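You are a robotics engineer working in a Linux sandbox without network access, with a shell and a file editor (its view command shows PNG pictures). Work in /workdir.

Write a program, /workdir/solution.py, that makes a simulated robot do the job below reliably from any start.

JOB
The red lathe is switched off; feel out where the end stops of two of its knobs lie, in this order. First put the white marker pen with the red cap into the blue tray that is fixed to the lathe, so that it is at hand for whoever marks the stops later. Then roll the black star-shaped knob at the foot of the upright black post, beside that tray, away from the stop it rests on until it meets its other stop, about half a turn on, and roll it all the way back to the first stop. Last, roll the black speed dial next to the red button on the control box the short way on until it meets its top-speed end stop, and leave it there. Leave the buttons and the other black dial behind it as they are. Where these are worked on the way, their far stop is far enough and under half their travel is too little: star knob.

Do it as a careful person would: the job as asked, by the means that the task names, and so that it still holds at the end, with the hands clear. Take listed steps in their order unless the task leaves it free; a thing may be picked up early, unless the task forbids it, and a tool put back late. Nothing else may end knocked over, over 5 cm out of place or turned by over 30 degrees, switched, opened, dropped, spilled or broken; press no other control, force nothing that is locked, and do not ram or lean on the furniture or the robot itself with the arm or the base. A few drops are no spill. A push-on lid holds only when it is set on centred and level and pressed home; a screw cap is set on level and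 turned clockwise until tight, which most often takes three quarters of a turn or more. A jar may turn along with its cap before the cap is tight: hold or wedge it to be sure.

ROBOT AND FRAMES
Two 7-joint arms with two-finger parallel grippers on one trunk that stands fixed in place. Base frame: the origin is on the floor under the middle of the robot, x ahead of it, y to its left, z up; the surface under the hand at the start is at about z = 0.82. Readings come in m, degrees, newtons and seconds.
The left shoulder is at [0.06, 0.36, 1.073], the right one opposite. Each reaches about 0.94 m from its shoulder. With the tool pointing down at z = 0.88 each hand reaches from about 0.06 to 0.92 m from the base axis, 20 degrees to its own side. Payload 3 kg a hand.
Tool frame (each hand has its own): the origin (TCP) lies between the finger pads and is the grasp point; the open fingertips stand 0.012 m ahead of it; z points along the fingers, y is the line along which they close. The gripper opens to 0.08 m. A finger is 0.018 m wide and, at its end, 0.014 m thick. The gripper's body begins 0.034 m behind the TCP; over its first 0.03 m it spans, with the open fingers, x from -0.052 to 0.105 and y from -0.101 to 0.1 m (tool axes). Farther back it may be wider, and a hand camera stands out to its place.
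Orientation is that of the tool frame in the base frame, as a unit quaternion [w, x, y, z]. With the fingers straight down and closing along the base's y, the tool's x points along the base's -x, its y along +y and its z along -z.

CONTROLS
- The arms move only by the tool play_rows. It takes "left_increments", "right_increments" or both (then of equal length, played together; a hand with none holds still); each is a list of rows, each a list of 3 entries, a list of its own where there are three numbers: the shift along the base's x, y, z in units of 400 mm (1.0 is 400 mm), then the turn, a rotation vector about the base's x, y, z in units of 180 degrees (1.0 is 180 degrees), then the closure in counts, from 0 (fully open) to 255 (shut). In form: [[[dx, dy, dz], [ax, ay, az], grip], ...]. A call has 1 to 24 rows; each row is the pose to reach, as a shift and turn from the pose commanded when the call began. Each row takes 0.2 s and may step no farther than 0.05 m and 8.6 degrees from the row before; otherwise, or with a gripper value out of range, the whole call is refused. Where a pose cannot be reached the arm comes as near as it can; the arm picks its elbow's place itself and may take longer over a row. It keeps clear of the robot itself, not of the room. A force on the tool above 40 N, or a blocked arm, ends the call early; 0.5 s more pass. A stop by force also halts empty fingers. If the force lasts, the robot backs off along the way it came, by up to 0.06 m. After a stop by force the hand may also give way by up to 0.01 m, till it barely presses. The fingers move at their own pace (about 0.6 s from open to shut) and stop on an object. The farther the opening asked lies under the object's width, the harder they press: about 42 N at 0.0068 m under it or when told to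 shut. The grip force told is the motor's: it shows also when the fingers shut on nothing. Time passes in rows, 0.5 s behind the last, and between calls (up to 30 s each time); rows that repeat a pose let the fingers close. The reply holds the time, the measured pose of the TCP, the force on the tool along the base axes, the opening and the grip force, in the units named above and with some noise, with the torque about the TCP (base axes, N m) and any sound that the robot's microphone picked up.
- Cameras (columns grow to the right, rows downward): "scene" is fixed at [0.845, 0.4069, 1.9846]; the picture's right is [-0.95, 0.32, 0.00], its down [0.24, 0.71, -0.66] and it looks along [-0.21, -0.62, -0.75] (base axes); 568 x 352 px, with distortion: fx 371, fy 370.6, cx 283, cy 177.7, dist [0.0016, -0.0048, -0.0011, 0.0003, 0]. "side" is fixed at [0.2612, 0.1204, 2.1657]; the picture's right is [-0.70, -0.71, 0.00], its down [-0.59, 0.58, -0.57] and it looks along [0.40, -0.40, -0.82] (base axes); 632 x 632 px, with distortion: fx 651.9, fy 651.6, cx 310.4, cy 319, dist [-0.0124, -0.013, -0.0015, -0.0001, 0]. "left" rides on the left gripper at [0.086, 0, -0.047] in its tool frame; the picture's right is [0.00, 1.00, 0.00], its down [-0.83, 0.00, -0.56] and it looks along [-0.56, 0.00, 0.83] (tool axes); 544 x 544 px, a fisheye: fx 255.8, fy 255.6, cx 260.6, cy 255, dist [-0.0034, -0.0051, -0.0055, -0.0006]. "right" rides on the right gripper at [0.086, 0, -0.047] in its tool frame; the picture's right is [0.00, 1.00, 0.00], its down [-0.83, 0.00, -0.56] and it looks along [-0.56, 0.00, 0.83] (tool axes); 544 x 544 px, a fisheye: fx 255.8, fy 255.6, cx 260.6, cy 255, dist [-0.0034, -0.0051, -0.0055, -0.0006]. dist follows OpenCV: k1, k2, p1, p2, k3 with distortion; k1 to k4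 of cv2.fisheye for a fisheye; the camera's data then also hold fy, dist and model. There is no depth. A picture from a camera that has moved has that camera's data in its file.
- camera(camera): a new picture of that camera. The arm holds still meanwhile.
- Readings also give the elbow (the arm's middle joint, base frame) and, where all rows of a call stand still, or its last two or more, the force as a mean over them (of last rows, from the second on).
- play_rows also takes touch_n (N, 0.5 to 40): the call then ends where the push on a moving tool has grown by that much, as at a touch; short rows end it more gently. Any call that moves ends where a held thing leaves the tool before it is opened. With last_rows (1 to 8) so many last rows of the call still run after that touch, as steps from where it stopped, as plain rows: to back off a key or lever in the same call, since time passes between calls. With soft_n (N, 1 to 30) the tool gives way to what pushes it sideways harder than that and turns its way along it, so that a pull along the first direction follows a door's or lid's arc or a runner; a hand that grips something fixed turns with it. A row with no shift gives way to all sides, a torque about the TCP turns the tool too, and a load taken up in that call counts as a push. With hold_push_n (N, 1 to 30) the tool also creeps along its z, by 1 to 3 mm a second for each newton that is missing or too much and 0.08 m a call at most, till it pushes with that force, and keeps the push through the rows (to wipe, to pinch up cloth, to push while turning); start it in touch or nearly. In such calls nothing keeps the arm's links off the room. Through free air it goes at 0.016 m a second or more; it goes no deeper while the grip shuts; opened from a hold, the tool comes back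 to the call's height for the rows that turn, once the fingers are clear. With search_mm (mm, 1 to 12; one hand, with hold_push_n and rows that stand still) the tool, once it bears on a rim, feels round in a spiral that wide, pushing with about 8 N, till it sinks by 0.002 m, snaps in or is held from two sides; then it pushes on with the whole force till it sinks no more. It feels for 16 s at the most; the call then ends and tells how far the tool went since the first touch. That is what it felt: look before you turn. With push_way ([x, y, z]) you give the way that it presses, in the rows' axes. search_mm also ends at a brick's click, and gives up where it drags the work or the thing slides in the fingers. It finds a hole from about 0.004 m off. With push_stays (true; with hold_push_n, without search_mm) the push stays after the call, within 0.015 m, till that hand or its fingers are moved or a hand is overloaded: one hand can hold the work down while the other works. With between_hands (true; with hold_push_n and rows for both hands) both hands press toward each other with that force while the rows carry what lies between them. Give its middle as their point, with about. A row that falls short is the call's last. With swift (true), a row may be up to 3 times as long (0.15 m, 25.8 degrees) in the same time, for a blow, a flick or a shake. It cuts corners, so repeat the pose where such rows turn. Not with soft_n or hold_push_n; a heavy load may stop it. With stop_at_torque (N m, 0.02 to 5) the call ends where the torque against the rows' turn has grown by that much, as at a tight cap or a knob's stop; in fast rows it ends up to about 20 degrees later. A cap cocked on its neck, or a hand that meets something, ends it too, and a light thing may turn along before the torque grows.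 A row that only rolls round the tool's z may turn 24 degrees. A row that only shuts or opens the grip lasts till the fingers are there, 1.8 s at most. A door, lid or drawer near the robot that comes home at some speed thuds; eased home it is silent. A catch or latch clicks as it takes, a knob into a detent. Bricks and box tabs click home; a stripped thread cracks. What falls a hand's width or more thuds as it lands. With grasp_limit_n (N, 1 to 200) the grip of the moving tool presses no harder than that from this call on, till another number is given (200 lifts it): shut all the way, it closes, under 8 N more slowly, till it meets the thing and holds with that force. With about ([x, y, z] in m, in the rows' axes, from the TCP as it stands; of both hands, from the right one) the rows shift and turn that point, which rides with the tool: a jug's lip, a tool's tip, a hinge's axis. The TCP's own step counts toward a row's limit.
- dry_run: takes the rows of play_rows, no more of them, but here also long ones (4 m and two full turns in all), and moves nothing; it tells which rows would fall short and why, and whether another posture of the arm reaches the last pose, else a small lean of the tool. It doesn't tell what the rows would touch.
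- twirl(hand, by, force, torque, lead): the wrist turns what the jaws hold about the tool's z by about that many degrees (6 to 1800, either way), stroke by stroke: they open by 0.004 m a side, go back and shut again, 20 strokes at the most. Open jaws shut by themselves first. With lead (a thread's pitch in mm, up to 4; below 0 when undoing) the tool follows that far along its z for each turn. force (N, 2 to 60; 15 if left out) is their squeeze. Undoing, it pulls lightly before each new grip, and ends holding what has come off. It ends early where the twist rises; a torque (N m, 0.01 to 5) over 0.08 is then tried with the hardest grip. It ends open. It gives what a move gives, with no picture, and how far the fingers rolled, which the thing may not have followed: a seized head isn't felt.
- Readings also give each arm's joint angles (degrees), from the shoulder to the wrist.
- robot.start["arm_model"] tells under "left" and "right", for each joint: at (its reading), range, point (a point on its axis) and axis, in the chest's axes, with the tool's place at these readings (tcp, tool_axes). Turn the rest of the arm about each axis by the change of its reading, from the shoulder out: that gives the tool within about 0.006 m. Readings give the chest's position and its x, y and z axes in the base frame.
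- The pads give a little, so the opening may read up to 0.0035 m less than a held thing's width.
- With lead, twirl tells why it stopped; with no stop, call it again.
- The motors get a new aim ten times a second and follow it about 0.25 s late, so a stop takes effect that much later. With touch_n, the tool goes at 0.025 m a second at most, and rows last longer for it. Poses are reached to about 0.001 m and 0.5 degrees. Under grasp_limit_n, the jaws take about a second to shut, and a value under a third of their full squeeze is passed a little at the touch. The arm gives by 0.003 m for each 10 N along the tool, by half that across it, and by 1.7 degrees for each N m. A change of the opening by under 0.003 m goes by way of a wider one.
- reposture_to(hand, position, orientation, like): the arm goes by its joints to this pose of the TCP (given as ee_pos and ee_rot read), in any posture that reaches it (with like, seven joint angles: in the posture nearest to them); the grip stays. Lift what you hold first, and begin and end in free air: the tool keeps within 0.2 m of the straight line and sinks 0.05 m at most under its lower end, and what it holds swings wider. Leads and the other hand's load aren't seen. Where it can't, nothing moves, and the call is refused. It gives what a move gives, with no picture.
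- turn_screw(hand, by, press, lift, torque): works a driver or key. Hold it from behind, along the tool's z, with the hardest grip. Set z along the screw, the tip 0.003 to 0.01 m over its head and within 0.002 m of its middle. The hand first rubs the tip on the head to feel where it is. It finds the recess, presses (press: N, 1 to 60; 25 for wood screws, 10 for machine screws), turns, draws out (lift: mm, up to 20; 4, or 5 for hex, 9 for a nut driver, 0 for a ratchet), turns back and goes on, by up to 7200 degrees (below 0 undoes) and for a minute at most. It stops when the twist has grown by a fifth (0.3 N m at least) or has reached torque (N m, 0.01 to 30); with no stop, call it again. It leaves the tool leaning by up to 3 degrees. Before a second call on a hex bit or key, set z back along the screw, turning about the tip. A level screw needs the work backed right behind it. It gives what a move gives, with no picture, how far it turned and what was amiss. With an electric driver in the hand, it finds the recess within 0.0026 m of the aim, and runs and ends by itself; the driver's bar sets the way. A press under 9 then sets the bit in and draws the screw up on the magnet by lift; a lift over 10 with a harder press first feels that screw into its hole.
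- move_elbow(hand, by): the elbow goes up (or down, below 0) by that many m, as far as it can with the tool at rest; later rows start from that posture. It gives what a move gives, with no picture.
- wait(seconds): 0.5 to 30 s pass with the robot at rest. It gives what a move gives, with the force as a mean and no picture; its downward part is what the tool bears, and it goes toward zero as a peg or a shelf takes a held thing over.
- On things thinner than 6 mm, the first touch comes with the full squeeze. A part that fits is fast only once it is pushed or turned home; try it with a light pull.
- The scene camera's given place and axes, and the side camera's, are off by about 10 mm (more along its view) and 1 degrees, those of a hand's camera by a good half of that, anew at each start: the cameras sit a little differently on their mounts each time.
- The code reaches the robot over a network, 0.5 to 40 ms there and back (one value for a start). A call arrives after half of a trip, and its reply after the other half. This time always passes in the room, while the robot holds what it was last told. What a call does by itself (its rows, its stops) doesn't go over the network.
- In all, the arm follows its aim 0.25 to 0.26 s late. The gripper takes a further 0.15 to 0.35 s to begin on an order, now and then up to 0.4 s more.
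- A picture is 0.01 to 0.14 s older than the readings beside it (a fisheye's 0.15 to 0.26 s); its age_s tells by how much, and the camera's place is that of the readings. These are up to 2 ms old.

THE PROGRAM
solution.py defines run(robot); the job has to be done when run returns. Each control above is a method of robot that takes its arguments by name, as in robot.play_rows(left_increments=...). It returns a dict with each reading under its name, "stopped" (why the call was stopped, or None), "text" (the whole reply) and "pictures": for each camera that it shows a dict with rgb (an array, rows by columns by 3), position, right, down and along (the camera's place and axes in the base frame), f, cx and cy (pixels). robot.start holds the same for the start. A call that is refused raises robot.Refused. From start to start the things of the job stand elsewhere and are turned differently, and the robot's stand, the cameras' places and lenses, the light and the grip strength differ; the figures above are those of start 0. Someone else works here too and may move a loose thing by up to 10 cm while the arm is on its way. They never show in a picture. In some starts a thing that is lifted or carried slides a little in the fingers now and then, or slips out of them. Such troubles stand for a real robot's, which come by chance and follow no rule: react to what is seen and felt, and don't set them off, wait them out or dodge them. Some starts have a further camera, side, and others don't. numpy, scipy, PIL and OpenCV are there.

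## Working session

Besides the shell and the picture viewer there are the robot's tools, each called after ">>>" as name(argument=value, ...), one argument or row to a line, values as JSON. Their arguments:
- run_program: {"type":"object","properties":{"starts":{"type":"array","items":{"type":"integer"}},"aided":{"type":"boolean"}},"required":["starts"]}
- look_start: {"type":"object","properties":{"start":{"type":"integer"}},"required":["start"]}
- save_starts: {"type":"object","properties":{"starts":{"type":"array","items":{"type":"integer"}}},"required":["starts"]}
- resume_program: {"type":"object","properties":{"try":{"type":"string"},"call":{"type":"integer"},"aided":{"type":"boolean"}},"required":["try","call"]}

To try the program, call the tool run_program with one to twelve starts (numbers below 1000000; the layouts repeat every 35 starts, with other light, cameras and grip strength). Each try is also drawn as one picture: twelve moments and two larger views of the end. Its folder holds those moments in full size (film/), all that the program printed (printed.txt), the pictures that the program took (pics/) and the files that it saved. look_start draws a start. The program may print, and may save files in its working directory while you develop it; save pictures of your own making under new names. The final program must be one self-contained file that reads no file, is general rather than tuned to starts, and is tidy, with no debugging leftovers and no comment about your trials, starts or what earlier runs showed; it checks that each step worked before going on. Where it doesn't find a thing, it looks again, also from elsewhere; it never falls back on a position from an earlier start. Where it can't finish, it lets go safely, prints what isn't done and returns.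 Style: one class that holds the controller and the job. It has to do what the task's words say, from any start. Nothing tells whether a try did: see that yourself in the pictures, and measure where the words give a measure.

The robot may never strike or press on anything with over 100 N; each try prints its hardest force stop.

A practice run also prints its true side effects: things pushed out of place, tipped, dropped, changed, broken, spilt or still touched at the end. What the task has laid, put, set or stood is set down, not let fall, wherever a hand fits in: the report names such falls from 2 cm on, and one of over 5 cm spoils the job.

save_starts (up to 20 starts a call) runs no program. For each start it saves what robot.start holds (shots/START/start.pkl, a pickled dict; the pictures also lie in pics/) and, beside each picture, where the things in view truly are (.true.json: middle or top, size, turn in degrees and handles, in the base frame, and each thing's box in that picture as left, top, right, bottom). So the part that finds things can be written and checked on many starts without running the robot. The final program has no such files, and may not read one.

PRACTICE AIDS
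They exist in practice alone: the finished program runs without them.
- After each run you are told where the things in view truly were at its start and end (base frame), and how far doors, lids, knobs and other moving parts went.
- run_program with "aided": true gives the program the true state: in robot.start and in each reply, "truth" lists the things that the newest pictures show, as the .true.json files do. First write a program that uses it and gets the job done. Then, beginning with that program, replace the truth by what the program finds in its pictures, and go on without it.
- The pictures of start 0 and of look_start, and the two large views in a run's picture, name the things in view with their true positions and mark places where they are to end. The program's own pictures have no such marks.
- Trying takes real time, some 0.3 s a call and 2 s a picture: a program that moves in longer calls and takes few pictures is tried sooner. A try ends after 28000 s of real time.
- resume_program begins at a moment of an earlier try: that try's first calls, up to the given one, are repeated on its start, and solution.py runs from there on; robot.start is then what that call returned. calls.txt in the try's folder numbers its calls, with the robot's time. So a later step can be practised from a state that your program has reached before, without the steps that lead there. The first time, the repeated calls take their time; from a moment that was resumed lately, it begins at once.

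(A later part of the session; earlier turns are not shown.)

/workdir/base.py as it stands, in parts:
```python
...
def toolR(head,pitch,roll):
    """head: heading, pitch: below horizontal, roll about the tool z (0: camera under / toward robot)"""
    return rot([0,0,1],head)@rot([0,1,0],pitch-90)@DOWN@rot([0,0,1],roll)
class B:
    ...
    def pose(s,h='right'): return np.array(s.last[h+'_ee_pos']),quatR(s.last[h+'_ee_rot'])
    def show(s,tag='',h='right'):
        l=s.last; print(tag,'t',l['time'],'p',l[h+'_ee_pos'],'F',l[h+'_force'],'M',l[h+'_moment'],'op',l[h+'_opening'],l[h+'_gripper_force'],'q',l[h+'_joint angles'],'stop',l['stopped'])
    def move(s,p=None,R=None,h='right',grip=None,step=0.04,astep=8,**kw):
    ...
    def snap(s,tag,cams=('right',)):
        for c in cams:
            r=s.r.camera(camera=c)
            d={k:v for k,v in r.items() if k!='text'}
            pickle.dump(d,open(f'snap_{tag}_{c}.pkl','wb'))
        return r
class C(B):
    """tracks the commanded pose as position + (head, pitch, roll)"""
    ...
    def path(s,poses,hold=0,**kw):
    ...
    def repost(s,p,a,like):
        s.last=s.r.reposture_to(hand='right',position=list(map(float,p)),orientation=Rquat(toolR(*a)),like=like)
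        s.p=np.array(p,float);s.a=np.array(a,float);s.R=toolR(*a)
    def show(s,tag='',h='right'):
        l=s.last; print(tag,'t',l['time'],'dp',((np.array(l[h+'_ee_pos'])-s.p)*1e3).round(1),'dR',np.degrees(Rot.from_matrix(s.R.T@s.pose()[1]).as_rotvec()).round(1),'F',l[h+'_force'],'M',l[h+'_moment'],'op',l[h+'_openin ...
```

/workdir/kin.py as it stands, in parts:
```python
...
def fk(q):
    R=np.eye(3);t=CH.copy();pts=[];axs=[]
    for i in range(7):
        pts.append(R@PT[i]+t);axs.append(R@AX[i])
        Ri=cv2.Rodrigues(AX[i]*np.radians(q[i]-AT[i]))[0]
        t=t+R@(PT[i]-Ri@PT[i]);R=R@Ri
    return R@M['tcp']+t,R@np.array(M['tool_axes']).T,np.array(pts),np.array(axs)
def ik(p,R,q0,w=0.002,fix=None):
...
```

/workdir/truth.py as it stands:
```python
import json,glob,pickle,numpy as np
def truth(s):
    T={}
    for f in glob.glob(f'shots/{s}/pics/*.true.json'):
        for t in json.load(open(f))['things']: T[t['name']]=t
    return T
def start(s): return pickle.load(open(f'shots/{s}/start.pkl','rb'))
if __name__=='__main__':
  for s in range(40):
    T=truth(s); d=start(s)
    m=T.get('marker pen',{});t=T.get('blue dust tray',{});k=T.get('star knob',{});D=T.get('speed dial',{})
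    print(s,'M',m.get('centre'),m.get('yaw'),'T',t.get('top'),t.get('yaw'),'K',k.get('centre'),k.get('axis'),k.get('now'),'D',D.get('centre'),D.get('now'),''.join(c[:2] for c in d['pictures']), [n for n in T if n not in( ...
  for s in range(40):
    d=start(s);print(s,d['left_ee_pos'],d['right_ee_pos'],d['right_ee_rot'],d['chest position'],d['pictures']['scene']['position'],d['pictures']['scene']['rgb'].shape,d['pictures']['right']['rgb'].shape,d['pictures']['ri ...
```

View /workdir/v/c.png

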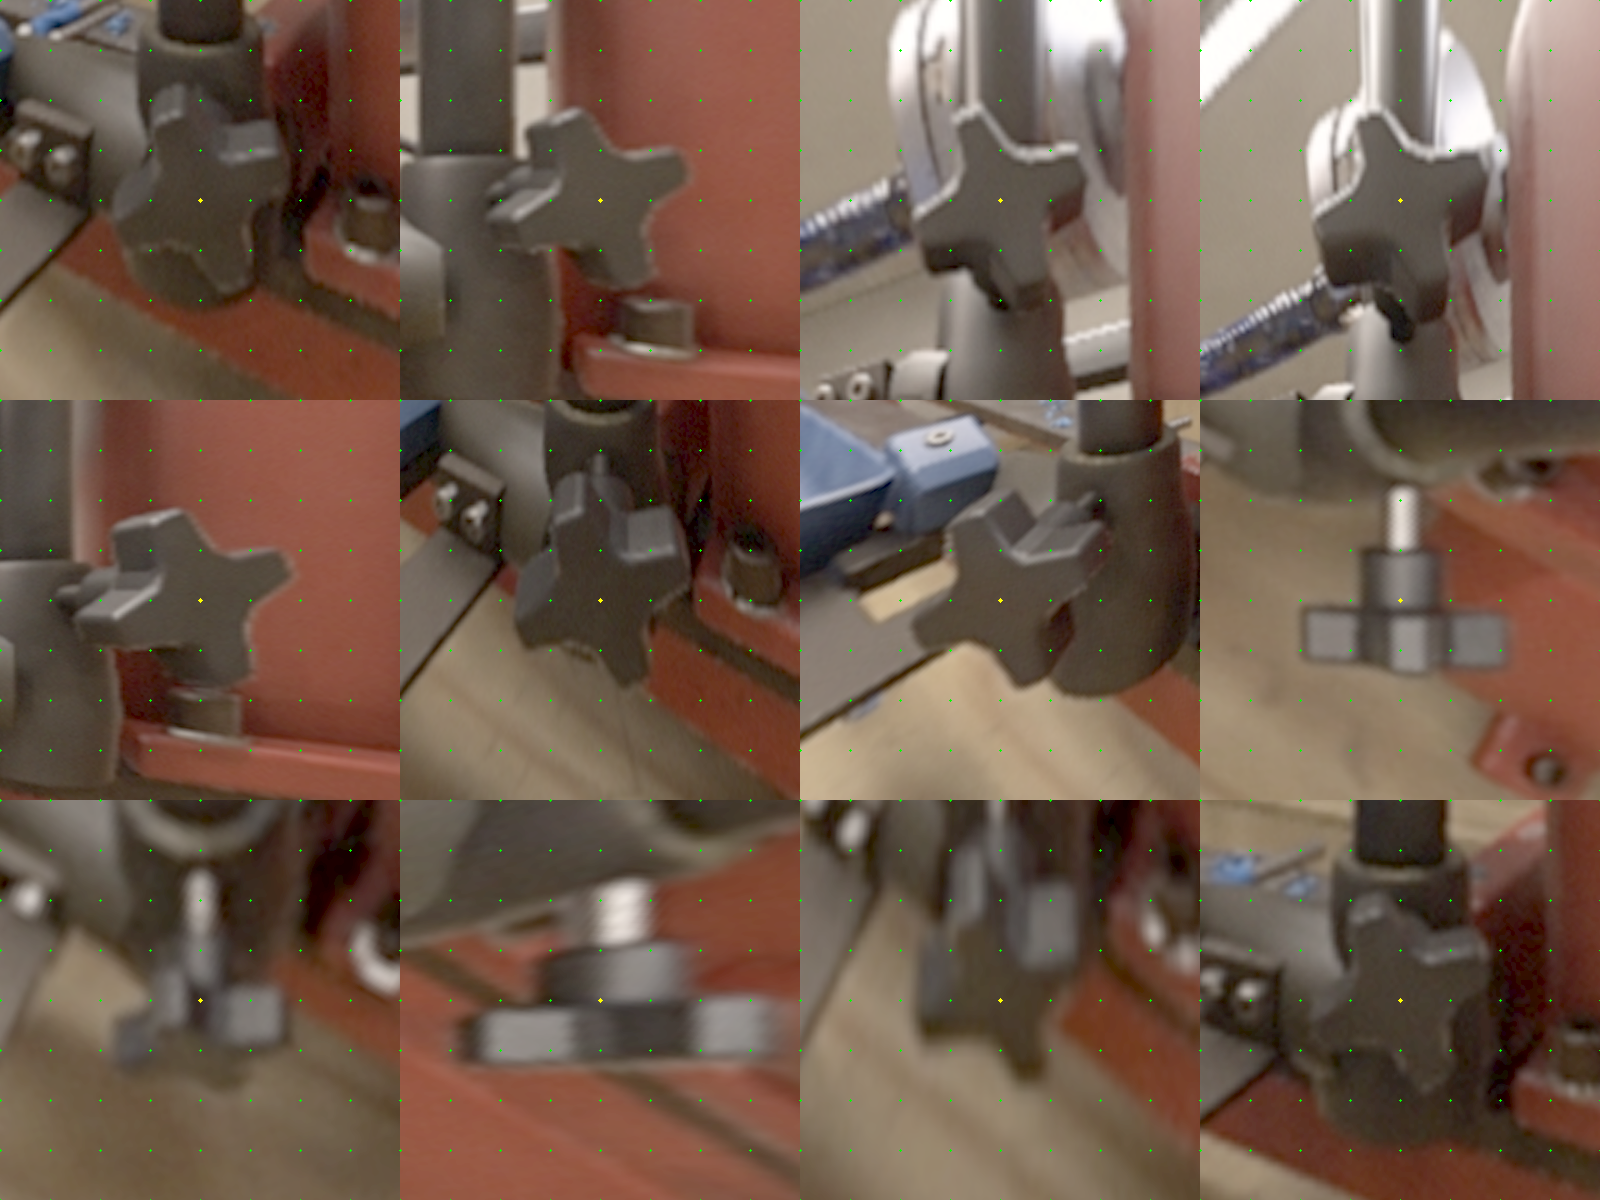

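```bash
cd /workdir; cat > t.py <<'E'
from kin import *
np.set_printoptions(precision=3,suppress=True,linewidth=160)
D=np.array([0.923,-0.397,1.224])
for dy in (0.05,-0.1):
  for pitch in (20,30,40):
    for head in (20,0,-25,-45):
      q,e=ik(D+[0,dy,0],toolR(head,pitch,-180),np.array([0,30,0,70,0,30,-180.]),fix=-0.38+dy*0.5); pts=fk(q)[2]
      print(dy,pitch,head,round(e,2),q.round(0),pts[3],pts[4])
E
python3 t.py
cat base.py > solution.py; cat >> solution.py <<'E'
def run(robot):
    b=C(robot)
    def now(name):
        return [t['now'] for t in b.last.get('truth',[]) if t['name']==name]
    def go(tag,p,a,cams=('right',),**kw):
        b.go(p,a,hold=3,**kw); b.show(tag); r=b.snap(tag,cams); return r
    b.move([0.30,0.30,1.42],None,h='left')
    A=np.array([.866,.5,0]);K=np.array([0.884,-0.2,0.998])-0.050*A
    b.go([0.65,-0.28,1.25],(10,40,-120))
    b.repost(K-0.14*A+[0,0,0.15],(30,10,-180),[0,10,0,120,140,40,15]); b.show('rep')
    b.go(K-0.06*A,(30,0,-153),grip=80)
    go('pre',K,None,step=0.015)
    b.go(grip=255,hold=4,grasp_limit_n=15); b.show('grip'); b.snap('grip')
    for d in [-5,-5,-5]+[-15]*12:
        ok=b.go(a=b.a+[0,0,d],hold=2,astep=5,stop_at_torque=0.35); z=b.pose()[1][:,2]
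        print(b.a[2],now('star knob'),'tq',round(np.dot(b.last['right_moment'],z),3),end=' ');b.show()
        if not ok: print(b.last['text']);break
    b.snap('far')
    y=b.R[:,1]; b.a[2]=-360+np.degrees(np.arctan2(y[2],y@np.array([-.5,.866,0]))) ; print(b.a, np.abs(toolR(*b.a)-b.R).max())
    for d in [30]*5+[10]*6:
        ok=b.go(a=b.a+[0,0,d],hold=2,astep=5,stop_at_torque=0.35); z=b.pose()[1][:,2]
        print(b.a[2],now('star knob'),'tq',round(np.dot(b.last['right_moment'],z),3),end=' ');b.show()
        if not ok: break
    b.grip['right']=80;b.path([(b.p,b.R)],hold=4);b.show('open')
    b.path([(b.p-A*0.02*i,b.R) for i in (1,2,3)])
    b.go(K-0.14*A+[0,0,0.15],(30,10,-180))
    b.repost([0.75,-0.36,1.30],(0,30,-180),[0,0,0,110,0,10,-180]); b.show('rep')
    D=np.array([0.923,-0.397,1.2235])
    go('d0',D+[-0.03,0,0.04],(5,30,-180),grip=143)
    go('d1',D,None,step=0.005,touch_n=5)
    b.go(grip=255,hold=4,grasp_limit_n=10); b.show('grip'); b.snap('dgrip',('right','side'))
    for d in [-5]*10:
        ok=b.go(a=b.a+[d,0,0],hold=2,astep=2.5,stop_at_torque=0.2)
        print(b.a[0],now('speed dial'),end=' ');b.show()
        if not ok: break
    b.snap('dend',('right','side'))
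    b.grip['right']=143;b.path([(b.p,b.R)],hold=4);b.show('open')
    b.path([(b.p+np.array([-0.005,0,0.01])*i,b.R) for i in (1,2,3,4,5)],hold=3);b.snap('dlook')
E
```

```text
0.05 20 20 1.09 [ -29.   44.   44.   73.   -2.    6. -209.] [ 0.317 -0.435  1.26 ] [ 0.704 -0.372  1.227]
0.05 20 0 0.0 [   2.   36.   -2.   76.   -4.   -2. -175.] [ 0.312 -0.355  1.281] [ 0.698 -0.355  1.212]
0.05 20 -25 0.0 [   0.   36.    2.   67.  -72.   27. -102.] [ 0.312 -0.355  1.28 ] [ 0.705 -0.34   1.278]
0.05 20 -45 0.0 [ -8.  47.  33.  53. -93.  63. -96.] [ 0.341 -0.355  1.239] [ 0.721 -0.269  1.287]
0.05 30 20 0.76 [ -20.   39.   31.   68.    6.   20. -209.] [ 0.315 -0.408  1.272] [ 0.706 -0.374  1.264]
0.05 30 0 0.0 [   1.   35.   -1.   72.   -2.   13. -178.] [ 0.308 -0.355  1.285] [ 0.7   -0.351  1.251]
0.05 30 -25 0.0 [  -1.   37.    5.   63.  -53.   34. -120.] [ 0.317 -0.355  1.275] [ 0.708 -0.331  1.289]
0.05 30 -45 0.0 [ -12.   55.   53.   43.  -98.   72. -107.] [ 0.356 -0.355  1.212] [ 0.728 -0.271  1.305]
0.05 40 20 0.36 [  -8.   39.   13.   58.   14.   36. -209.] [ 0.323 -0.38   1.266] [ 0.714 -0.374  1.3  ]
0.05 40 0 0.0 [   1.   37.   -1.   63.   -1.   30. -178.] [ 0.315 -0.355  1.277] [ 0.708 -0.349  1.29 ]
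0.05 40 -25 0.0 [  -2.   41.   11.   54.  -41.   46. -133.] [ 0.329 -0.355  1.258] [ 0.717 -0.322  1.311]
0.05 40 -45 0.82 [ -11.   77.  115.   35. -149.   90. -122.] [ 0.369 -0.342  1.176] [ 0.729 -0.27   1.317]
-0.1 20 20 1.03 [ -47.   62.   70.   62.  -29.   21. -209.] [ 0.316 -0.52   1.198] [ 0.708 -0.526  1.228]
-0.1 20 0 0.0 [ -22.   40.   21.   71.   14.    2. -208.] [ 0.313 -0.43   1.268] [ 0.702 -0.456  1.222]
-0.1 20 -25 0.0 [ -20.   39.   16.   64.  -74.   20. -111.] [ 0.313 -0.43   1.267] [ 0.702 -0.485  1.266]
-0.1 20 -45 0.0 [-26.  47.  41.  57. -98.  53. -99.] [ 0.33  -0.43   1.243] [ 0.721 -0.418  1.282]
-0.1 30 20 0.82 [ -41.   56.   60.   55.  -21.   33. -209.] [ 0.321 -0.494  1.216] [ 0.709 -0.526  1.266]
-0.1 30 0 0.0 [ -21.   39.   18.   67.    1.   16. -195.] [ 0.311 -0.43   1.27 ] [ 0.701 -0.475  1.254]
-0.1 30 -25 0.0 [ -22.   40.   21.   61.  -56.   29. -130.] [ 0.316 -0.43   1.263] [ 0.706 -0.47   1.278]
-0.1 30 -45 0.0 [ -27.   54.   54.   48.  -94.   62. -111.] [ 0.342 -0.43   1.222] [ 0.727 -0.417  1.3  ]
-0.1 40 20 0.64 [ -26.   78.  122.   22.  -95.   68. -205.] [ 0.36  -0.427  1.182] [ 0.719 -0.536  1.3  ]
-0.1 40 0 0.0 [ -21.   42.   18.   57.   -5.   33. -189.] [ 0.321 -0.43   1.257] [ 0.709 -0.483  1.291]
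-0.1 40 -25 0.0 [ -23.   45.   30.   52.  -49.   44. -142.] [ 0.329 -0.43   1.245] [ 0.716 -0.46   1.304]
-0.1 40 -45 0.5 [ -25.   77.  111.   39. -140.   83. -128.] [ 0.365 -0.419  1.173] [ 0.732 -0.411  1.313]
```

>>> run_program(
  starts=[0],
  aided=true,
)

```text
start 0: the program crashed; ended at 26 s after 16 calls; force stops 0; side effects: none; picture: runs/006_start0/film.png
truly, at the start (base frame, m): marker pen middle [0.328, -0.349, 0.829], turned 92.0 degrees; blue dust tray top [0.798, -0.05, 0.968], turned -90.0 degrees; star knob middle [0.846, -0.222, 0.998], turned to 180.0 degrees (shut 0.0, open 180.0); speed dial middle [0.923, -0.397, 1.216], turned to 235.0 degrees (shut 0.0, open 270.0)
truly, at the end (base frame, m): marker pen middle [0.328, -0.349, 0.829], turned 92.0 degrees; blue dust tray top [0.798, -0.05, 0.968], turned -90.0 degrees; star knob middle [0.846, -0.222, 0.998], turned to 180.0 degrees (shut 0.0, open 180.0); speed dial middle [0.923, -0.397, 1.216], turned to 235.0 degrees (shut 0.0, open 270.0); accessory post middle [0.884, -0.2, 1.047], slid to -0.0 (shut 0.0, open 0.035); tool rest banjo middle [0.943, -0.167, 0.973], slid to -0.0 (shut -0.05, open 0.012); banjo clamp plate middle [0.95, -0.198, 0.931], slid to 0.0 (shut -0.004, open 0.26); first chuck jaw middle [0.914, -0.153, 1.101], slid to 0.008 (shut 0.0, open 0.014); four-jaw chuck middle [0.95, -0.235, 1.105], turned to -0.0 degrees (shut 0.0, open 360.0); chuck screw middle [0.916, -0.187, 1.132], turned to 853.3 degrees (shut 0.0, open 1440.0); second chuck jaw middle [0.954, -0.153, 1.069], slid to 0.008 (shut 0.0, open 0.014); tee handle jaw key middle [0.694, -0.248, 0.826], turned -102.0 degrees; masking tape middle [0.68, -0.13, 0.832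], turned -90.0 degrees; fourth chuck jaw middle [0.946, -0.153, 1.141], slid to 0.008 (shut 0.0, open 0.014); thin drill bit middle [0.943, -0.082, 0.948], turned -97.0 degrees; third chuck jaw middle [0.986, -0.153, 1.109], slid to 0.008 (shut 0.0, open 0.014)
truly, parts that move: star knob turns from 0 (shut) to 180 (open) degrees: 180 at the start, 179.9 to 180 on the way, 180 at the end; speed dial turns from 0 (shut) to 270 (open) degrees: 235 at the start, 235 to 235 on the way, 235 at the end; green start button slides from 0 (shut) to 4 (open) mm: -0 at the start, -0 to -0 on the way, -0 at the end; red stop button slides from 0 (shut) to 4 (open) mm: -0 at the start, -0 to -0 on the way, -0 at the end; chuck screw turns from 0 (shut) to 1440 (open) degrees: 853.3 at the start, 853.3 to 853.3 on the way, 853.3 at the end; accessory post slides from 0 (shut) to 35 (open) mm: -0 at the start, -0 to -0 on the way, -0 at the end; first chuck jaw slides from 0 (shut) to 14 (open) mm: 8 at the start, 8 to 8 on the way, 8 at the end; four-jaw chuck turns from 0 (shut) to 360 (open) degrees: -0 at the start, -0 to -0 on the way, -0 at the end
.0 [179.9] tq 0.124  t 21.9 dp [0. 0. 0.] dR [0. 0. 0.] F [0.7, 0.7, 0.8] M [0.12, 0.04, -0.03] op 0.0318 13.2 q [3, 36, 3, 97, 146, 48, 44] ey -0.3375 stopped in row 2 (right hand): the torque grew by the amount asked; the commanded pose is now the measured one
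time: 21.9
left_ee_pos: [0.2996, 0.3008, 1.4199]
left_ee_rot: [0.0, 0.0, 1.0, 0.0]
left_force: [0.0, 0.3, -0.3]
left_moment: [-0.01, 0.01, 0.01]
left_opening: 0.0801
left_gripper_force: 0.0
left_joint angles: [44.4, -41.7, -12.6, 100.3, -9.7, 120.4, 30.1]
left_elbow: [-0.036, 0.4773, 1.3613]
right_ee_pos: [0.8408, -0.2248, 0.9978]
right_ee_rot: [-0.309, 0.704, 0.05, 0.637]
right_force: [0.7, 0.7, 0.8]
right_moment: [0.12, 0.04, -0.03]
right_opening: 0.0318
right_gripper_force: 13.2
right_joint angles: [3.2, 35.8, 3.3, 97.4, 146.5, 47.6, 43.8]
right_elbow: [0.3105, -0.3375, 1.2782]
right joints allow a turn about the tool's z of: [180.0, -280.0]
chest position: [0.0001, 0.0, 1.0729]
chest axes: [[1.0, 0.0, 0.0], [0.0, 1.0, -0.0001], [0.0, 0.0001, 1.0]]
stopped in row 2 (right hand): the torque grew by the amount asked; the commanded pose is now the measured one
[  30.            0.         -518.18476845] 0.0031359882165296338
-488.18476844643124 [180.0] tq -0.103  t 22.8 dp [0. 0. 0.] dR [0. 0. 0.] F [0.8, -0.3, -0.1] M [-0.09, -0.05, 0.07] op 0.032 14.8 q [3, 36, 4, 97, 146, 47, 46] ey -0.3385 stopped in row 2 (right hand): the torque grew by the amount asked; the commanded pose is now the measured one
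open t 24.7 dp [0. 0. 0.] dR [0. 0. 0.] F [0.2, -0.5, 0.4] M [0.0, -0.02, 0.01] op 0.055 0.1 q [3, 36, 4, 97, 146, 47, 46] ey -0.3385 
Traceback (most recent call last):
  File "solution.py", line 88, in run
    b.go(K-0.14*A+[0,0,0.15],(30,10,-180))
    ~~~~^^^^^^^^^^^^^^^^^^^^^^^^^^^^^^^^^^
  File "solution.py", line 57, in go
    return s.path(poses,hold,**kw)
           ~~~~~~^^^^^^^^^^^^^^^^^
  File "solution.py", line 47, in path
    s.last=s.r.play_rows(right_increments=rows,**kw)
           ~~~~~~~~~~~~~^^^^^^^^^^^^^^^^^^^^^^^^^^^^
Refused: row 1 steps farther than a row can; nothing moved
```

```bash
cd /workdir; head -5 runs/006_start0/printed.txt | cut -c1-220; cat runs/006_start0/calls.txt | tr '\n' ';'
cat >> base.py <<'E'
def angles(R,near):
    z=R[:,2]; head=np.degrees(np.arctan2(z[1],z[0])); pitch=np.degrees(np.arcsin(-z[2]))
    X=toolR(head,pitch,0).T@R; roll=np.degrees(np.arctan2(X[1,0],X[0,0]))
    return np.array([head,pitch,near+(roll-near+180)%360-180])
E
cat base.py > solution.py; cat >> solution.py <<'E'
def run(robot):
    b=C(robot,(30,0,-153)); b.grip['right']=255
    def now(name):
        return [t['now'] for t in b.last.get('truth',[]) if t['name']==name]
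    A=np.array([.866,.5,0])
    b.go(grip=255,hold=4,grasp_limit_n=30); b.show('grip')
    for d in [-1]*5+[-5,-5]+[-15]*12:
        ok=b.go(a=b.a+[0,0,d],hold=2,astep=3,stop_at_torque=0.8); z=b.pose()[1][:,2]
        print(round(angles(b.pose()[1],b.a[2])[2],1),now('star knob'),'tq',round(np.dot(b.last['right_moment'],z),3),end=' ');b.show()
        if not ok: break
    b.snap('far')
    b.a=angles(b.R,b.a[2])
    for d in [30]*5+[10]*6:
        ok=b.go(a=b.a+[0,0,d],hold=2,astep=3,stop_at_torque=0.8); z=b.pose()[1][:,2]
        print(round(angles(b.pose()[1],b.a[2])[2],1),now('star knob'),'tq',round(np.dot(b.last['right_moment'],z),3),end=' ');b.show()
        if not ok: break
E
```

```text
rep t 12.4 dp [ 0.2  0.  -0.3] dR [-0.2 -0.1 -0.1] F [0.4, 0.0, -0.2] M [-0.03, -0.02, 0.03] op 0.0799 0.1 q [2, 2, 1, 120, 126, 34, 44] ey -0.3542 
pre t 16.1 dp [ 0.   0.4 -0.1] dR [ 0.1 -0.1 -0.1] F [0.8, 0.7, -0.3] M [-0.01, 0.01, -0.02] op 0.0552 0.1 q [3, 36, 4, 97, 146, 47, 49] ey -0.3416 
grip t 19.4 dp [ 0.1  0.2 -0.1] dR [-0.  -0.  -0.2] F [0.7, 0.2, 0.0] M [-0.08, -0.03, -0.03] op 0.033 13.1 q [3, 36, 4, 97, 146, 47, 49] ey -0.3416 
-158.0 [180.0] tq 0.026  t 21.1 dp [ 0.1  0.2 -0.1] dR [-0.  -0.   0.2] F [0.1, 0.4, 0.2] M [0.03, 0.0, -0.05] op 0.0317 12.5 q [3, 36, 3, 97, 146, 47, 44] ey -0.3375 
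-163.0 [179.9] tq 0.124  t 21.9 dp [0. 0. 0.] dR [0. 0. 0.] F [0.7, 0.7, 0.8] M [0.12, 0.04, -0.03] op 0.0318 13.2 q [3, 36, 3, 97, 146, 48, 44] ey -0.3375 stopped in row 2 (right hand): the torque grew by the amount ask
1 2.4 s play_rows;2 6.9 s play_rows;3 8.0 s play_rows;4 12.4 s reposture_to;5 14.1 s play_rows;6 16.1 s play_rows;7 16.1 s camera;8 19.4 s play_rows;9 19.4 s camera;10 21.1 s play_rows;11 21.9 s play_rows;12 21.9 s camera;13 22.8 s play_rows;14 24.7 s play_rows;15 25.8 s play_rows;
```

>>> resume_program(
  try="006_start0",
  call=9,
  aided=true,
)

```text
start 0: the program ran to its end; ended at 77 s after 31 calls; force stops 1, the hardest at 40 N; side effects: post knob is still touched; picture: runs/007_start0/film.png
truly, at the start (base frame, m): marker pen middle [0.328, -0.349, 0.829], turned 92.0 degrees; blue dust tray top [0.798, -0.05, 0.968], turned -90.0 degrees; star knob middle [0.846, -0.222, 0.998], turned to 180.0 degrees (shut 0.0, open 180.0); speed dial middle [0.923, -0.397, 1.216], turned to 235.0 degrees (shut 0.0, open 270.0)
truly, at the end (base frame, m): marker pen middle [0.328, -0.349, 0.829], turned 92.0 degrees; blue dust tray top [0.798, -0.05, 0.968], turned -90.0 degrees; star knob middle [0.846, -0.222, 0.998], turned to 180.0 degrees (shut 0.0, open 180.0); speed dial middle [0.923, -0.397, 1.216], turned to 235.0 degrees (shut 0.0, open 270.0); accessory post middle [0.884, -0.2, 1.047], slid to -0.0 (shut 0.0, open 0.035); tool rest banjo middle [0.943, -0.167, 0.973], slid to -0.0 (shut -0.05, open 0.012); banjo clamp plate middle [0.95, -0.198, 0.931], slid to -0.0 (shut -0.004, open 0.26); first chuck jaw middle [0.914, -0.153, 1.101], slid to 0.008 (shut 0.0, open 0.014); second chuck jaw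 middle [0.954, -0.153, 1.069], slid to 0.008 (shut 0.0, open 0.014); four-jaw chuck middle [0.95, -0.235, 1.105], turned to -0.0 degrees (shut 0.0, open 360.0); chuck screw middle [0.916, -0.187, 1.132], turned to 853.3 degrees (shut 0.0, open 1440.0); thin drill bit middle [0.943, -0.082, 0.948], turned -97.0 degrees; fourth chuck jaw middle [0.946, -0.153, 1.141], slid to 0.008 (shut 0.0, open 0.014); third chuck jaw middle [0.986, -0.153, 1.109], slid to 0.008 (shut 0.0, open 0.014); taped drill bit middle [0.956, -0.073, 0.95], turned -96.0 degrees; blue resin handle middle [0.95, -0.067, 1.105], turned 90.0 degrees
truly, parts that move: star knob turns from 0 (shut) to 180 (open) degrees: 180 at the start, -0 to 180 on the way, 180 at the end; speed dial turns from 0 (shut) to 270 (open) degrees: 235 at the start, 235 to 235 on the way, 235 at the end; green start button slides from 0 (shut) to 4 (open) mm: -0 at the start, -0 to -0 on the way, -0 at the end; red stop button slides from 0 (shut) to 4 (open) mm: -0 at the start, -0 to -0 on the way, -0 at the end; chuck screw turns from 0 (shut) to 1440 (open) degrees: 853.3 at the start, 853.3 to 853.3 on the way, 853.3 at the end; accessory post slides from 0 (shut) to 35 (open) mm: -0 at the start, -0 to -0 on the way, -0 at the end; first chuck jaw slides from 0 (shut) to 14 (open) mm: 8 at the start, 8 to 8 on the way, 8 at the end; four-jaw chuck turns from 0 (shut) to 360 (open) degrees: -0 at the start, -0 to -0 on the way, -0 at the end
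53, 55, -89] ey -0.2717 
-317.9 [19.9] tq -0.011  t 50.0 dp [-0.1  0.2 -0.4] dR [-0.1  0.2  0.1] F [0.8, 0.3, 1.0] M [-0.1, 0.15, -0.08] op 0.0318 22.5 q [31, 39, -29, 99, 153, 55, -103] ey -0.2614 
-333.0 [4.8] tq 0.009  t 51.9 dp [-0.1  0.1 -0.4] dR [-0.2  0.2 -0. ] F [0.8, 0.5, -0.4] M [0.01, 0.0, -0.08] op 0.0318 22.7 q [33, 40, -32, 100, 154, 56, -116] ey -0.2538 
-340.3 [-0.0] tq 0.123  t 53.3 dp [0. 0. 0.] dR [0. 0. 0.] F [-1.3, 0.5, 0.2] M [0.13, 0.02, -0.24] op 0.0327 26.1 q [34, 41, -34, 100, 155, 56, -123] ey -0.2506 stopped in row 5 (right hand): the torque grew by the amount asked; the commanded pose is now the measured one
-310.3 [27.3] tq -0.002  t 56.2 dp [0.  0.1 0.1] dR [ 0.  -0.1 -0. ] F [0.0, -0.1, 0.4] M [-0.09, 0.15, -0.08] op 0.0317 22.4 q [29, 38, -26, 99, 153, 54, -96] ey -0.2691 
-280.7 [57.0] tq 0.07  t 59.1 dp [0.  0.1 0.2] dR [-0.1 -0.  -0.4] F [-0.9, 0.6, -1.6] M [-0.03, 0.19, 0.07] op 0.0317 22.4 q [23, 37, -20, 99, 151, 53, -70] ey -0.2863 
-250.3 [87.4] tq -0.012  t 62.1 dp [0.  0.1 0.3] dR [-0.1  0.1 -0. ] F [-0.2, 0.4, 0.4] M [0.01, -0.04, 0.03] op 0.0317 22.1 q [18, 36, -13, 98, 150, 52, -42] ey -0.301 
-220.5 [117.2] tq 0.104  t 65.0 dp [0.  0.1 0.4] dR [-0.2 -0.  -0.2] F [-1.1, 0.7, 0.0] M [0.08, 0.07, 0.13] op 0.0317 22.3 q [14, 36, -9, 98, 149, 50, -14] ey -0.3126 
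-190.9 [146.7] tq -0.153  t 67.9 dp [0.1 0.  0.4] dR [-0.1 -0.  -0.6] F [0.8, 1.6, -0.2] M [-0.13, -0.08, 0.18] op 0.0317 22.2 q [8, 36, -3, 98, 147, 49, 14] ey -0.3269 
-181.0 [156.5] tq -0.378  t 69.6 dp [ 0.1 -0.1  0.4] dR [-0.1 -0.  -0.7] F [-0.1, 1.0, 0.1] M [-0.28, -0.27, 0.11] op 0.0317 22.4 q [6, 36, -1, 98, 147, 48, 23] ey -0.3316 
-171.5 [166.0] tq -0.505  t 72.2 dp [ 0.1 -0.1  0.4] dR [-0.2  0.1 -1.2] F [-1.5, 0.7, -0.8] M [-0.52, -0.11, -0.12] op 0.0317 22.7 q [5, 36, 1, 98, 147, 48, 32] ey -0.3396 
-161.6 [175.2] tq -0.627  t 73.9 dp [ 0.2 -0.1  0.6] dR [-0.2 -0.1 -1.3] F [-0.8, 0.3, 0.3] M [-0.51, -0.37, 0.01] op 0.0316 23.4 q [3, 36, 4, 97, 146, 47, 41] ey -0.3424 
-152.4 [180.0] tq -0.982  t 76.0 dp [0.1 0.  0.1] dR [-0.3 -0.2 -2.1] F [0.4, 0.3, 0.3] M [-0.88, -0.44, 0.02] op 0.0335 25.9 q [2, 36, 5, 97, 146, 46, 49] ey -0.3463 
-145.0 [180.0] tq -0.095  t 77.3 dp [0. 0. 0.] dR [0. 0. 0.] F [0.8, -0.1, 0.0] M [0.0, -0.19, 0.01] op 0.0355 27.7 q [0, 36, 7, 97, 145, 46, 56] ey -0.353 stopped in row 5 (right hand): the force on the tool passed its limit at 40 N (the readings are from after the stop); the commanded pose is now the measured one
```

```bash
cd /workdir; head -18 runs/007_start0/printed.txt | sed 's/ q \[.*//' | cut -c1-220
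```

```text
grip t 20.9 dp [ 0.  -0.1  0. ] dR [ 0.1 -0.1 -0.2] F [0.3, 0.3, 0.0] M [-0.14, -0.05, -0.04] op 0.0333 25.1
-154.0 [180.0] tq -0.035  t 22.0 dp [ 0.  -0.1  0.1] dR [-0.   0.1  0. ] F [-0.6, -0.5, -0.3] M [-0.04, 0.0, -0.01] op 0.0329 23.6
-154.7 [180.0] tq -0.102  t 23.1 dp [ 0.  -0.1  0.1] dR [0.  0.1 0.3] F [0.5, 0.4, 0.0] M [-0.06, -0.1, 0.02] op 0.0328 22.5
-156.3 [180.0] tq -0.116  t 24.7 dp [ 0.1 -0.1  0.1] dR [-0.   0.  -0.3] F [0.9, -0.1, -0.6] M [-0.07, -0.11, -0.01] op 0.0319 23.9
-157.1 [180.0] tq -0.057  t 25.9 dp [ 0.1 -0.1  0.2] dR [ 0.  -0.  -0.1] F [0.1, -0.1, -0.2] M [-0.06, -0.01, 0.0] op 0.0317 22.7
-157.7 [180.0] tq 0.03  t 27.0 dp [ 0.1 -0.1  0.2] dR [-0.1  0.1  0.3] F [0.0, -0.2, 0.2] M [0.04, -0.01, -0.07] op 0.0316 22.5
-161.8 [178.4] tq 0.531  t 29.1 dp [0.1 0.  0.1] dR [-0.1  0.1  1.2] F [0.1, 0.5, 1.2] M [0.51, 0.18, -0.48] op 0.0325 25.8
-166.8 [173.6] tq 0.423  t 30.4 dp [0.  0.  0.1] dR [-0.1 -0.1  1.2] F [0.4, -0.4, -0.7] M [0.43, 0.1, -0.33] op 0.0325 25.3
-182.2 [158.2] tq 0.215  t 32.3 dp [0.  0.1 0.1] dR [-0.1 -0.1  0.8] F [0.0, 1.5, 0.4] M [0.27, -0.04, -0.27] op 0.0325 26.1
-197.6 [142.7] tq 0.354  t 34.6 dp [-0.1  0.2  0.1] dR [-0.1  0.1  0.4] F [0.1, -1.0, 0.9] M [0.16, 0.43, 0.3] op 0.0325 25.4
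-212.6 [127.5] tq 0.085  t 36.6 dp [-0.1  0.3  0. ] dR [-0.1  0.2  0.4] F [0.0, 0.7, 0.4] M [0.18, -0.14, -0.12] op 0.0322 25.3
-227.7 [111.9] tq 0.078  t 38.5 dp [-0.1  0.3  0. ] dR [0.  0.2 0.3] F [0.8, -0.7, 0.7] M [0.09, 0.0, -0.02] op 0.0321 25.8
-242.7 [96.0] tq 0.023  t 40.4 dp [-0.1  0.2 -0.2] dR [0.  0.2 0.3] F [1.1, 1.7, -0.1] M [-0.02, 0.08, 0.0] op 0.0316 24.0
-257.7 [80.6] tq 0.026  t 42.3 dp [-0.1  0.3 -0.3] dR [-0.1  0.2  0.3] F [-0.2, 0.1, 0.5] M [-0.04, 0.12, -0.03] op 0.0319 22.9
-272.9 [65.0] tq 0.044  t 44.2 dp [-0.1  0.2 -0.3] dR [-0.1  0.2  0.1] F [0.0, 0.2, 0.8] M [0.01, 0.07, -0.03] op 0.0318 22.8
-287.9 [49.8] tq -0.027  t 46.1 dp [-0.1  0.2 -0.4] dR [-0.1  0.1  0.1] F [0.0, -0.7, 0.1] M [-0.02, -0.02, -0.02] op 0.0318 22.3
-302.8 [35.0] tq 0.041  t 48.1 dp [-0.1  0.2 -0.4] dR [-0.1  0.2  0.2] F [-0.3, 0.5, 0.0] M [-0.04, 0.15, 0.02] op 0.0318 22.2
-317.9 [19.9] tq -0.011  t 50.0 dp [-0.1  0.2 -0.4] dR [-0.1  0.2  0.1] F [0.8, 0.3, 1.0] M [-0.1, 0.15, -0.08] op 0.0318 22.5
```

```bash
cd /workdir; cat > t.py <<'E'
from kin import *
np.set_printoptions(precision=3,suppress=True,linewidth=160)
for p in ([.328,-.349],[.323,-.301],[.28,-.36],[.279,-.116],[.28,-.25],[.26,-.45]):
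  for ey in (-0.36,-0.26,-0.16):
      q,e=ik(np.array(p+[.833]),toolR(0,90,0),np.array([30,20,-20,150,0,30,0.]),fix=ey); pts=fk(q)[2]
      print(p,ey,round(e,2),q.round(0),pts[3],pts[4])
E
python3 t.py
cat base.py > solution.py; cat >> solution.py <<'E'
def run(robot):
    b=C(robot)
    def now(name):
        return [t['now'] for t in b.last.get('truth',[]) if t['name']==name]
    def go(tag,p,a,cams=('right',),**kw):
        b.go(p,a,hold=3,**kw); b.show(tag); r=b.snap(tag,cams); return r
    b.move([0.30,0.30,1.42],None,h='left')
    go('m0',[0.42,-0.30,1.05],(0,90,0))
    go('m1',[0.328,-0.349,0.93],(0,90,-88),grip=120)
    print(b.last['text'][-400:])
    go('m2',[0.328,-0.349,0.833],None,step=0.02)
    b.go(grip=255,hold=4,grasp_limit_n=30); b.show('grip'); b.snap('m3',('right','scene'))
    go('m4',[0.36,-0.33,0.90],None)
    go('m5',[0.55,-0.25,1.05],None)
    b.go([0.42,-0.25,0.9]); b.go([0.42,-0.25,0.833],step=0.02); b.go(grip=120,hold=3); b.go([0.42,-0.25,1.0])
    b.go([0.6,-0.3,1.3],(0,60,-100))
    D=np.array([0.923,-0.397,1.227])
    go('l1',D+[-0.08,0.04,0.07],(-10,42,-150))
    go('l2',D+[-0.04,0.0,0.06],(-10,42,-150))
    go('l3',D+[-0.10,0.0,0.04],(-10,30,-150))
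    b.go(D+[-0.10,0.02,0.10],(0,42,-150))
    b.go(None,(0,42,0))
    go('d0',D+[-0.02,0,0.04],(10,42,0),grip=150)
    go('d1',D,None,step=0.005,touch_n=5)
    for k in range(3):
        b.go(grip=255,hold=4,grasp_limit_n=12); b.show('grip'); b.snap('dgrip',('right','side'))
        for d in [-4]*5:
            ok=b.go(a=b.a+[d,0,0],hold=2,astep=2,stop_at_torque=0.25)
            print(b.a[0],now('speed dial'),end=' ');b.show()
            if not ok: break
        print(b.last['text'][-700:]) if k==0 else 0
        b.snap('dend',('right','side'))
        b.grip['right']=150;b.path([(b.p,b.R)],hold=4);b.show('open')
        b.a=angles(b.R,0)
        if not ok: break
        b.go(D,(10,42,0))
    b.path([(b.p+np.array([-0.005,0,0.01])*i,b.R) for i in (1,2,3,4,5)],hold=3);b.snap('dlook')
    b.go(D+[-0.10,0.02,0.10],(0,42,0),grip=0); b.go(None,(-10,42,-150))
    go('e1',D+[-0.08,0.04,0.07],(-10,42,-150))
    go('e2',D+[-0.04,0.0,0.06],(-10,42,-150))
    go('e3',D+[-0.10,0.0,0.04],(-10,30,-150))
E
```

```text
[0.328, -0.349] -0.36 1.81 [ 45.  -9. -53. 174. -34.  15.  26.] [ 0.106 -0.407  1.393] [ 0.268 -0.382  1.036]
[0.328, -0.349] -0.26 0.41 [-51. -19.  72. 174.  57.  21. -35.] [ 0.073 -0.251  1.38 ] [ 0.26  -0.298  1.038]
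[0.328, -0.349] -0.16 0.0 [122.  37. -94. 172.  76.  38. -46.] [ 0.033 -0.16   1.33 ] [ 0.267 -0.286  1.04 ]
[0.323, -0.301] -0.36 1.61 [ 58.  -9. -57. 174. -37.  15.  38.] [ 0.115 -0.402  1.392] [ 0.269 -0.348  1.035]
[0.323, -0.301] -0.26 0.33 [-41. -18.  72. 174.  57.  21. -25.] [ 0.054 -0.251  1.381] [ 0.246 -0.264  1.039]
[0.323, -0.301] -0.16 0.0 [131.  39. -93. 172.  77.  40. -36.] [-0.006 -0.16   1.323] [ 0.252 -0.249  1.04 ]
[0.28, -0.36] -0.36 3.64 [ 139.   -1. -164.  174. -103.   -2.   78.] [ 0.14  -0.4    1.387] [ 0.244 -0.446  1.011]
[0.28, -0.36] -0.26 3.72 [-69. -20.  94. 174.  78.  22. -52.] [ 0.095 -0.223  1.368] [ 0.253 -0.293  1.015]
[0.28, -0.36] -0.16 3.08 [119.  40. -90. 174.  81.  42. -50.] [ 0.033 -0.141  1.313] [ 0.257 -0.293  1.029]
[0.279, -0.116] -0.36 0.0 [121. -11. -84. 167. -37.  18.  74.] [ 0.156 -0.36   1.385] [ 0.254 -0.2    1.04 ]
[0.279, -0.116] -0.26 0.0 [-26. -12.  85. 166.  40.  19.  20.] [ 0.043 -0.26   1.383] [ 0.197 -0.147  1.04 ]
[0.279, -0.116] -0.16 0.0 [154.  63. -85. 161.  86.  63.  -5.] [-0.159 -0.16   1.21 ] [ 0.191 -0.108  1.04 ]
[0.28, -0.25] -0.36 2.68 [ 92. -12. -84. 174. -63.  14.  70.] [ 0.144 -0.414  1.384] [ 0.262 -0.32   1.021]
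[0.28, -0.25] -0.26 1.56 [-32. -26.  81. 174.  69.  28. -18.] [-0.005 -0.224  1.363] [ 0.211 -0.216  1.035]
[0.28, -0.25] -0.16 0.7 [148.  54. -90. 174.  85.  54. -24.] [-0.113 -0.156  1.26 ] [ 0.207 -0.21   1.038]
[0.26, -0.45] -0.36 3.69 [ 115.   -1. -164.  174. -106.   -3.   57.] [ 0.115 -0.425  1.388] [ 0.193 -0.515  1.014]
[0.26, -0.45] -0.26 3.63 [-91. -24.  93. 174.  78.  25. -76.] [ 0.145 -0.231  1.361] [ 0.264 -0.379  1.017]
[0.26, -0.45] -0.16 3.11 [ 94.  41. -89. 174.  82.  43. -75.] [ 0.126 -0.145  1.309] [ 0.267 -0.38   1.028]
```

>>> run_program(
  starts=[0],
  aided=true,
)

```text
start 0: the program crashed; ended at 10 s after 6 calls; force stops 0; side effects: none; picture: runs/008_start0/film.png
truly, at the start (base frame, m): marker pen middle [0.328, -0.349, 0.829], turned 92.0 degrees; blue dust tray top [0.798, -0.05, 0.968], turned -90.0 degrees; star knob middle [0.846, -0.222, 0.998], turned to 180.0 degrees (shut 0.0, open 180.0); speed dial middle [0.923, -0.397, 1.216], turned to 235.0 degrees (shut 0.0, open 270.0)
truly, at the end (base frame, m): marker pen middle [0.328, -0.349, 0.829], turned 92.0 degrees; blue dust tray top [0.798, -0.05, 0.968], turned -90.0 degrees; star knob middle [0.846, -0.222, 0.998], turned to 180.0 degrees (shut 0.0, open 180.0); speed dial middle [0.923, -0.397, 1.216], turned to 235.0 degrees (shut 0.0, open 270.0); hand brush middle [0.546, -0.195, 0.838], turned -90.0 degrees; spare drawer middle [0.414, -0.28, 0.704], slid to 0.0 (shut 0.0, open 0.28); cotton rag middle [0.614, -0.464, 0.824]; tee handle jaw key middle [0.694, -0.248, 0.826], turned -102.0 degrees; masking tape middle [0.68, -0.13, 0.832], turned -90.0 degrees; open wax tin middle [0.61, -0.025, 0.832], turned -90.0 degrees
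truly, parts that move: star knob turns from 0 (shut) to 180 (open) degrees: 180 at the start, 180 to 180 on the way, 180 at the end; speed dial turns from 0 (shut) to 270 (open) degrees: 235 at the start, 235 to 235 on the way, 235 at the end; spare drawer slides from 0 (shut) to 280 (open) mm: 0 at the start, 0 to 0 on the way, 0 at the end
m0 t 5.7 dp [-0.1 -0.1 -0.4] dR [0. 0. 0.] F [-0.2, -0.4, 0.8] M [0.0, 0.04, -0.01] op 0.0799 0.2 q [3, -32, 6, 153, 4, 59, 6] ey -0.3545 
m1 t 10.0 dp [0. 0. 0.] dR [0. 0. 0.] F [-2.2, -1.7, -1.1] M [0.05, -0.13, -0.07] op 0.042 0.2 q [24, -42, -28, 174, -26, 48, -55] ey -0.461 stopped in row 12 (right hand): the arm was blocked (forearm on something outside); the commanded pose is now the measured one
turn about the tool's z of: [170.0, -180.0]
the right forearm leant on something, up to 107 N
chest position: [0.0, 0.0024, 1.0731]
chest axes: [[1.0, 0.0, -0.0003], [0.0, 1.0, -0.003], [0.0003, 0.003, 1.0]]
hardest press of base, trunk or arm so far: 106 N
stops so far: 1
stopped in row 12 (right hand): the arm was blocked (forearm on something outside); the commanded pose is now the measured one
Traceback (most recent call last):
  File "solution.py", line 77, in run
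    go('m2',[0.328,-0.349,0.833],None,step=0.02)
    ~~^^^^^^^^^^^^^^^^^^^^^^^^^^^^^^^^^^^^^^^^^^
  File "solution.py", line 72, in go
    b.go(p,a,hold=3,**kw); b.show(tag); r=b.snap(tag,cams); return r
    ~~~~^^^^^^^^^^^^^^^^^
  File "solution.py", line 57, in go
    return s.path(poses,hold,**kw)
           ~~~~~~^^^^^^^^^^^^^^^^^
  File "solution.py", line 47, in path
    s.last=s.r.play_rows(right_increments=rows,**kw)
           ~~~~~~~~~~~~~^^^^^^^^^^^^^^^^^^^^^^^^^^^^
Refused: row 1 steps farther than a row can; nothing moved
```

```bash
cd /workdir; cat runs/008_start0/printed.txt | grep -v '^left\|^chest' | cut -c1-200
```

```text
m0 t 5.7 dp [-0.1 -0.1 -0.4] dR [0. 0. 0.] F [-0.2, -0.4, 0.8] M [0.0, 0.04, -0.01] op 0.0799 0.2 q [3, -32, 6, 153, 4, 59, 6] ey -0.3545 
m1 t 10.0 dp [0. 0. 0.] dR [0. 0. 0.] F [-2.2, -1.7, -1.1] M [0.05, -0.13, -0.07] op 0.042 0.2 q [24, -42, -28, 174, -26, 48, -55] ey -0.461 stopped in row 12 (right hand): the arm was blocked (forear
turn about the tool's z of: [170.0, -180.0]
the right forearm leant on something, up to 107 N
hardest press of base, trunk or arm so far: 106 N
stops so far: 1
stopped in row 12 (right hand): the arm was blocked (forearm on something outside); the commanded pose is now the measured one
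Traceback (most recent call last):
  File "solution.py", line 77, in run
    go('m2',[0.328,-0.349,0.833],None,step=0.02)
    ~~^^^^^^^^^^^^^^^^^^^^^^^^^^^^^^^^^^^^^^^^^^
  File "solution.py", line 72, in go
    b.go(p,a,hold=3,**kw); b.show(tag); r=b.snap(tag,cams); return r
    ~~~~^^^^^^^^^^^^^^^^^
  File "solution.py", line 57, in go
    return s.path(poses,hold,**kw)
           ~~~~~~^^^^^^^^^^^^^^^^^
  File "solution.py", line 47, in path
    s.last=s.r.play_rows(right_increments=rows,**kw)
           ~~~~~~~~~~~~~^^^^^^^^^^^^^^^^^^^^^^^^^^^^
Refused: row 1 steps farther than a row can; nothing moved
```

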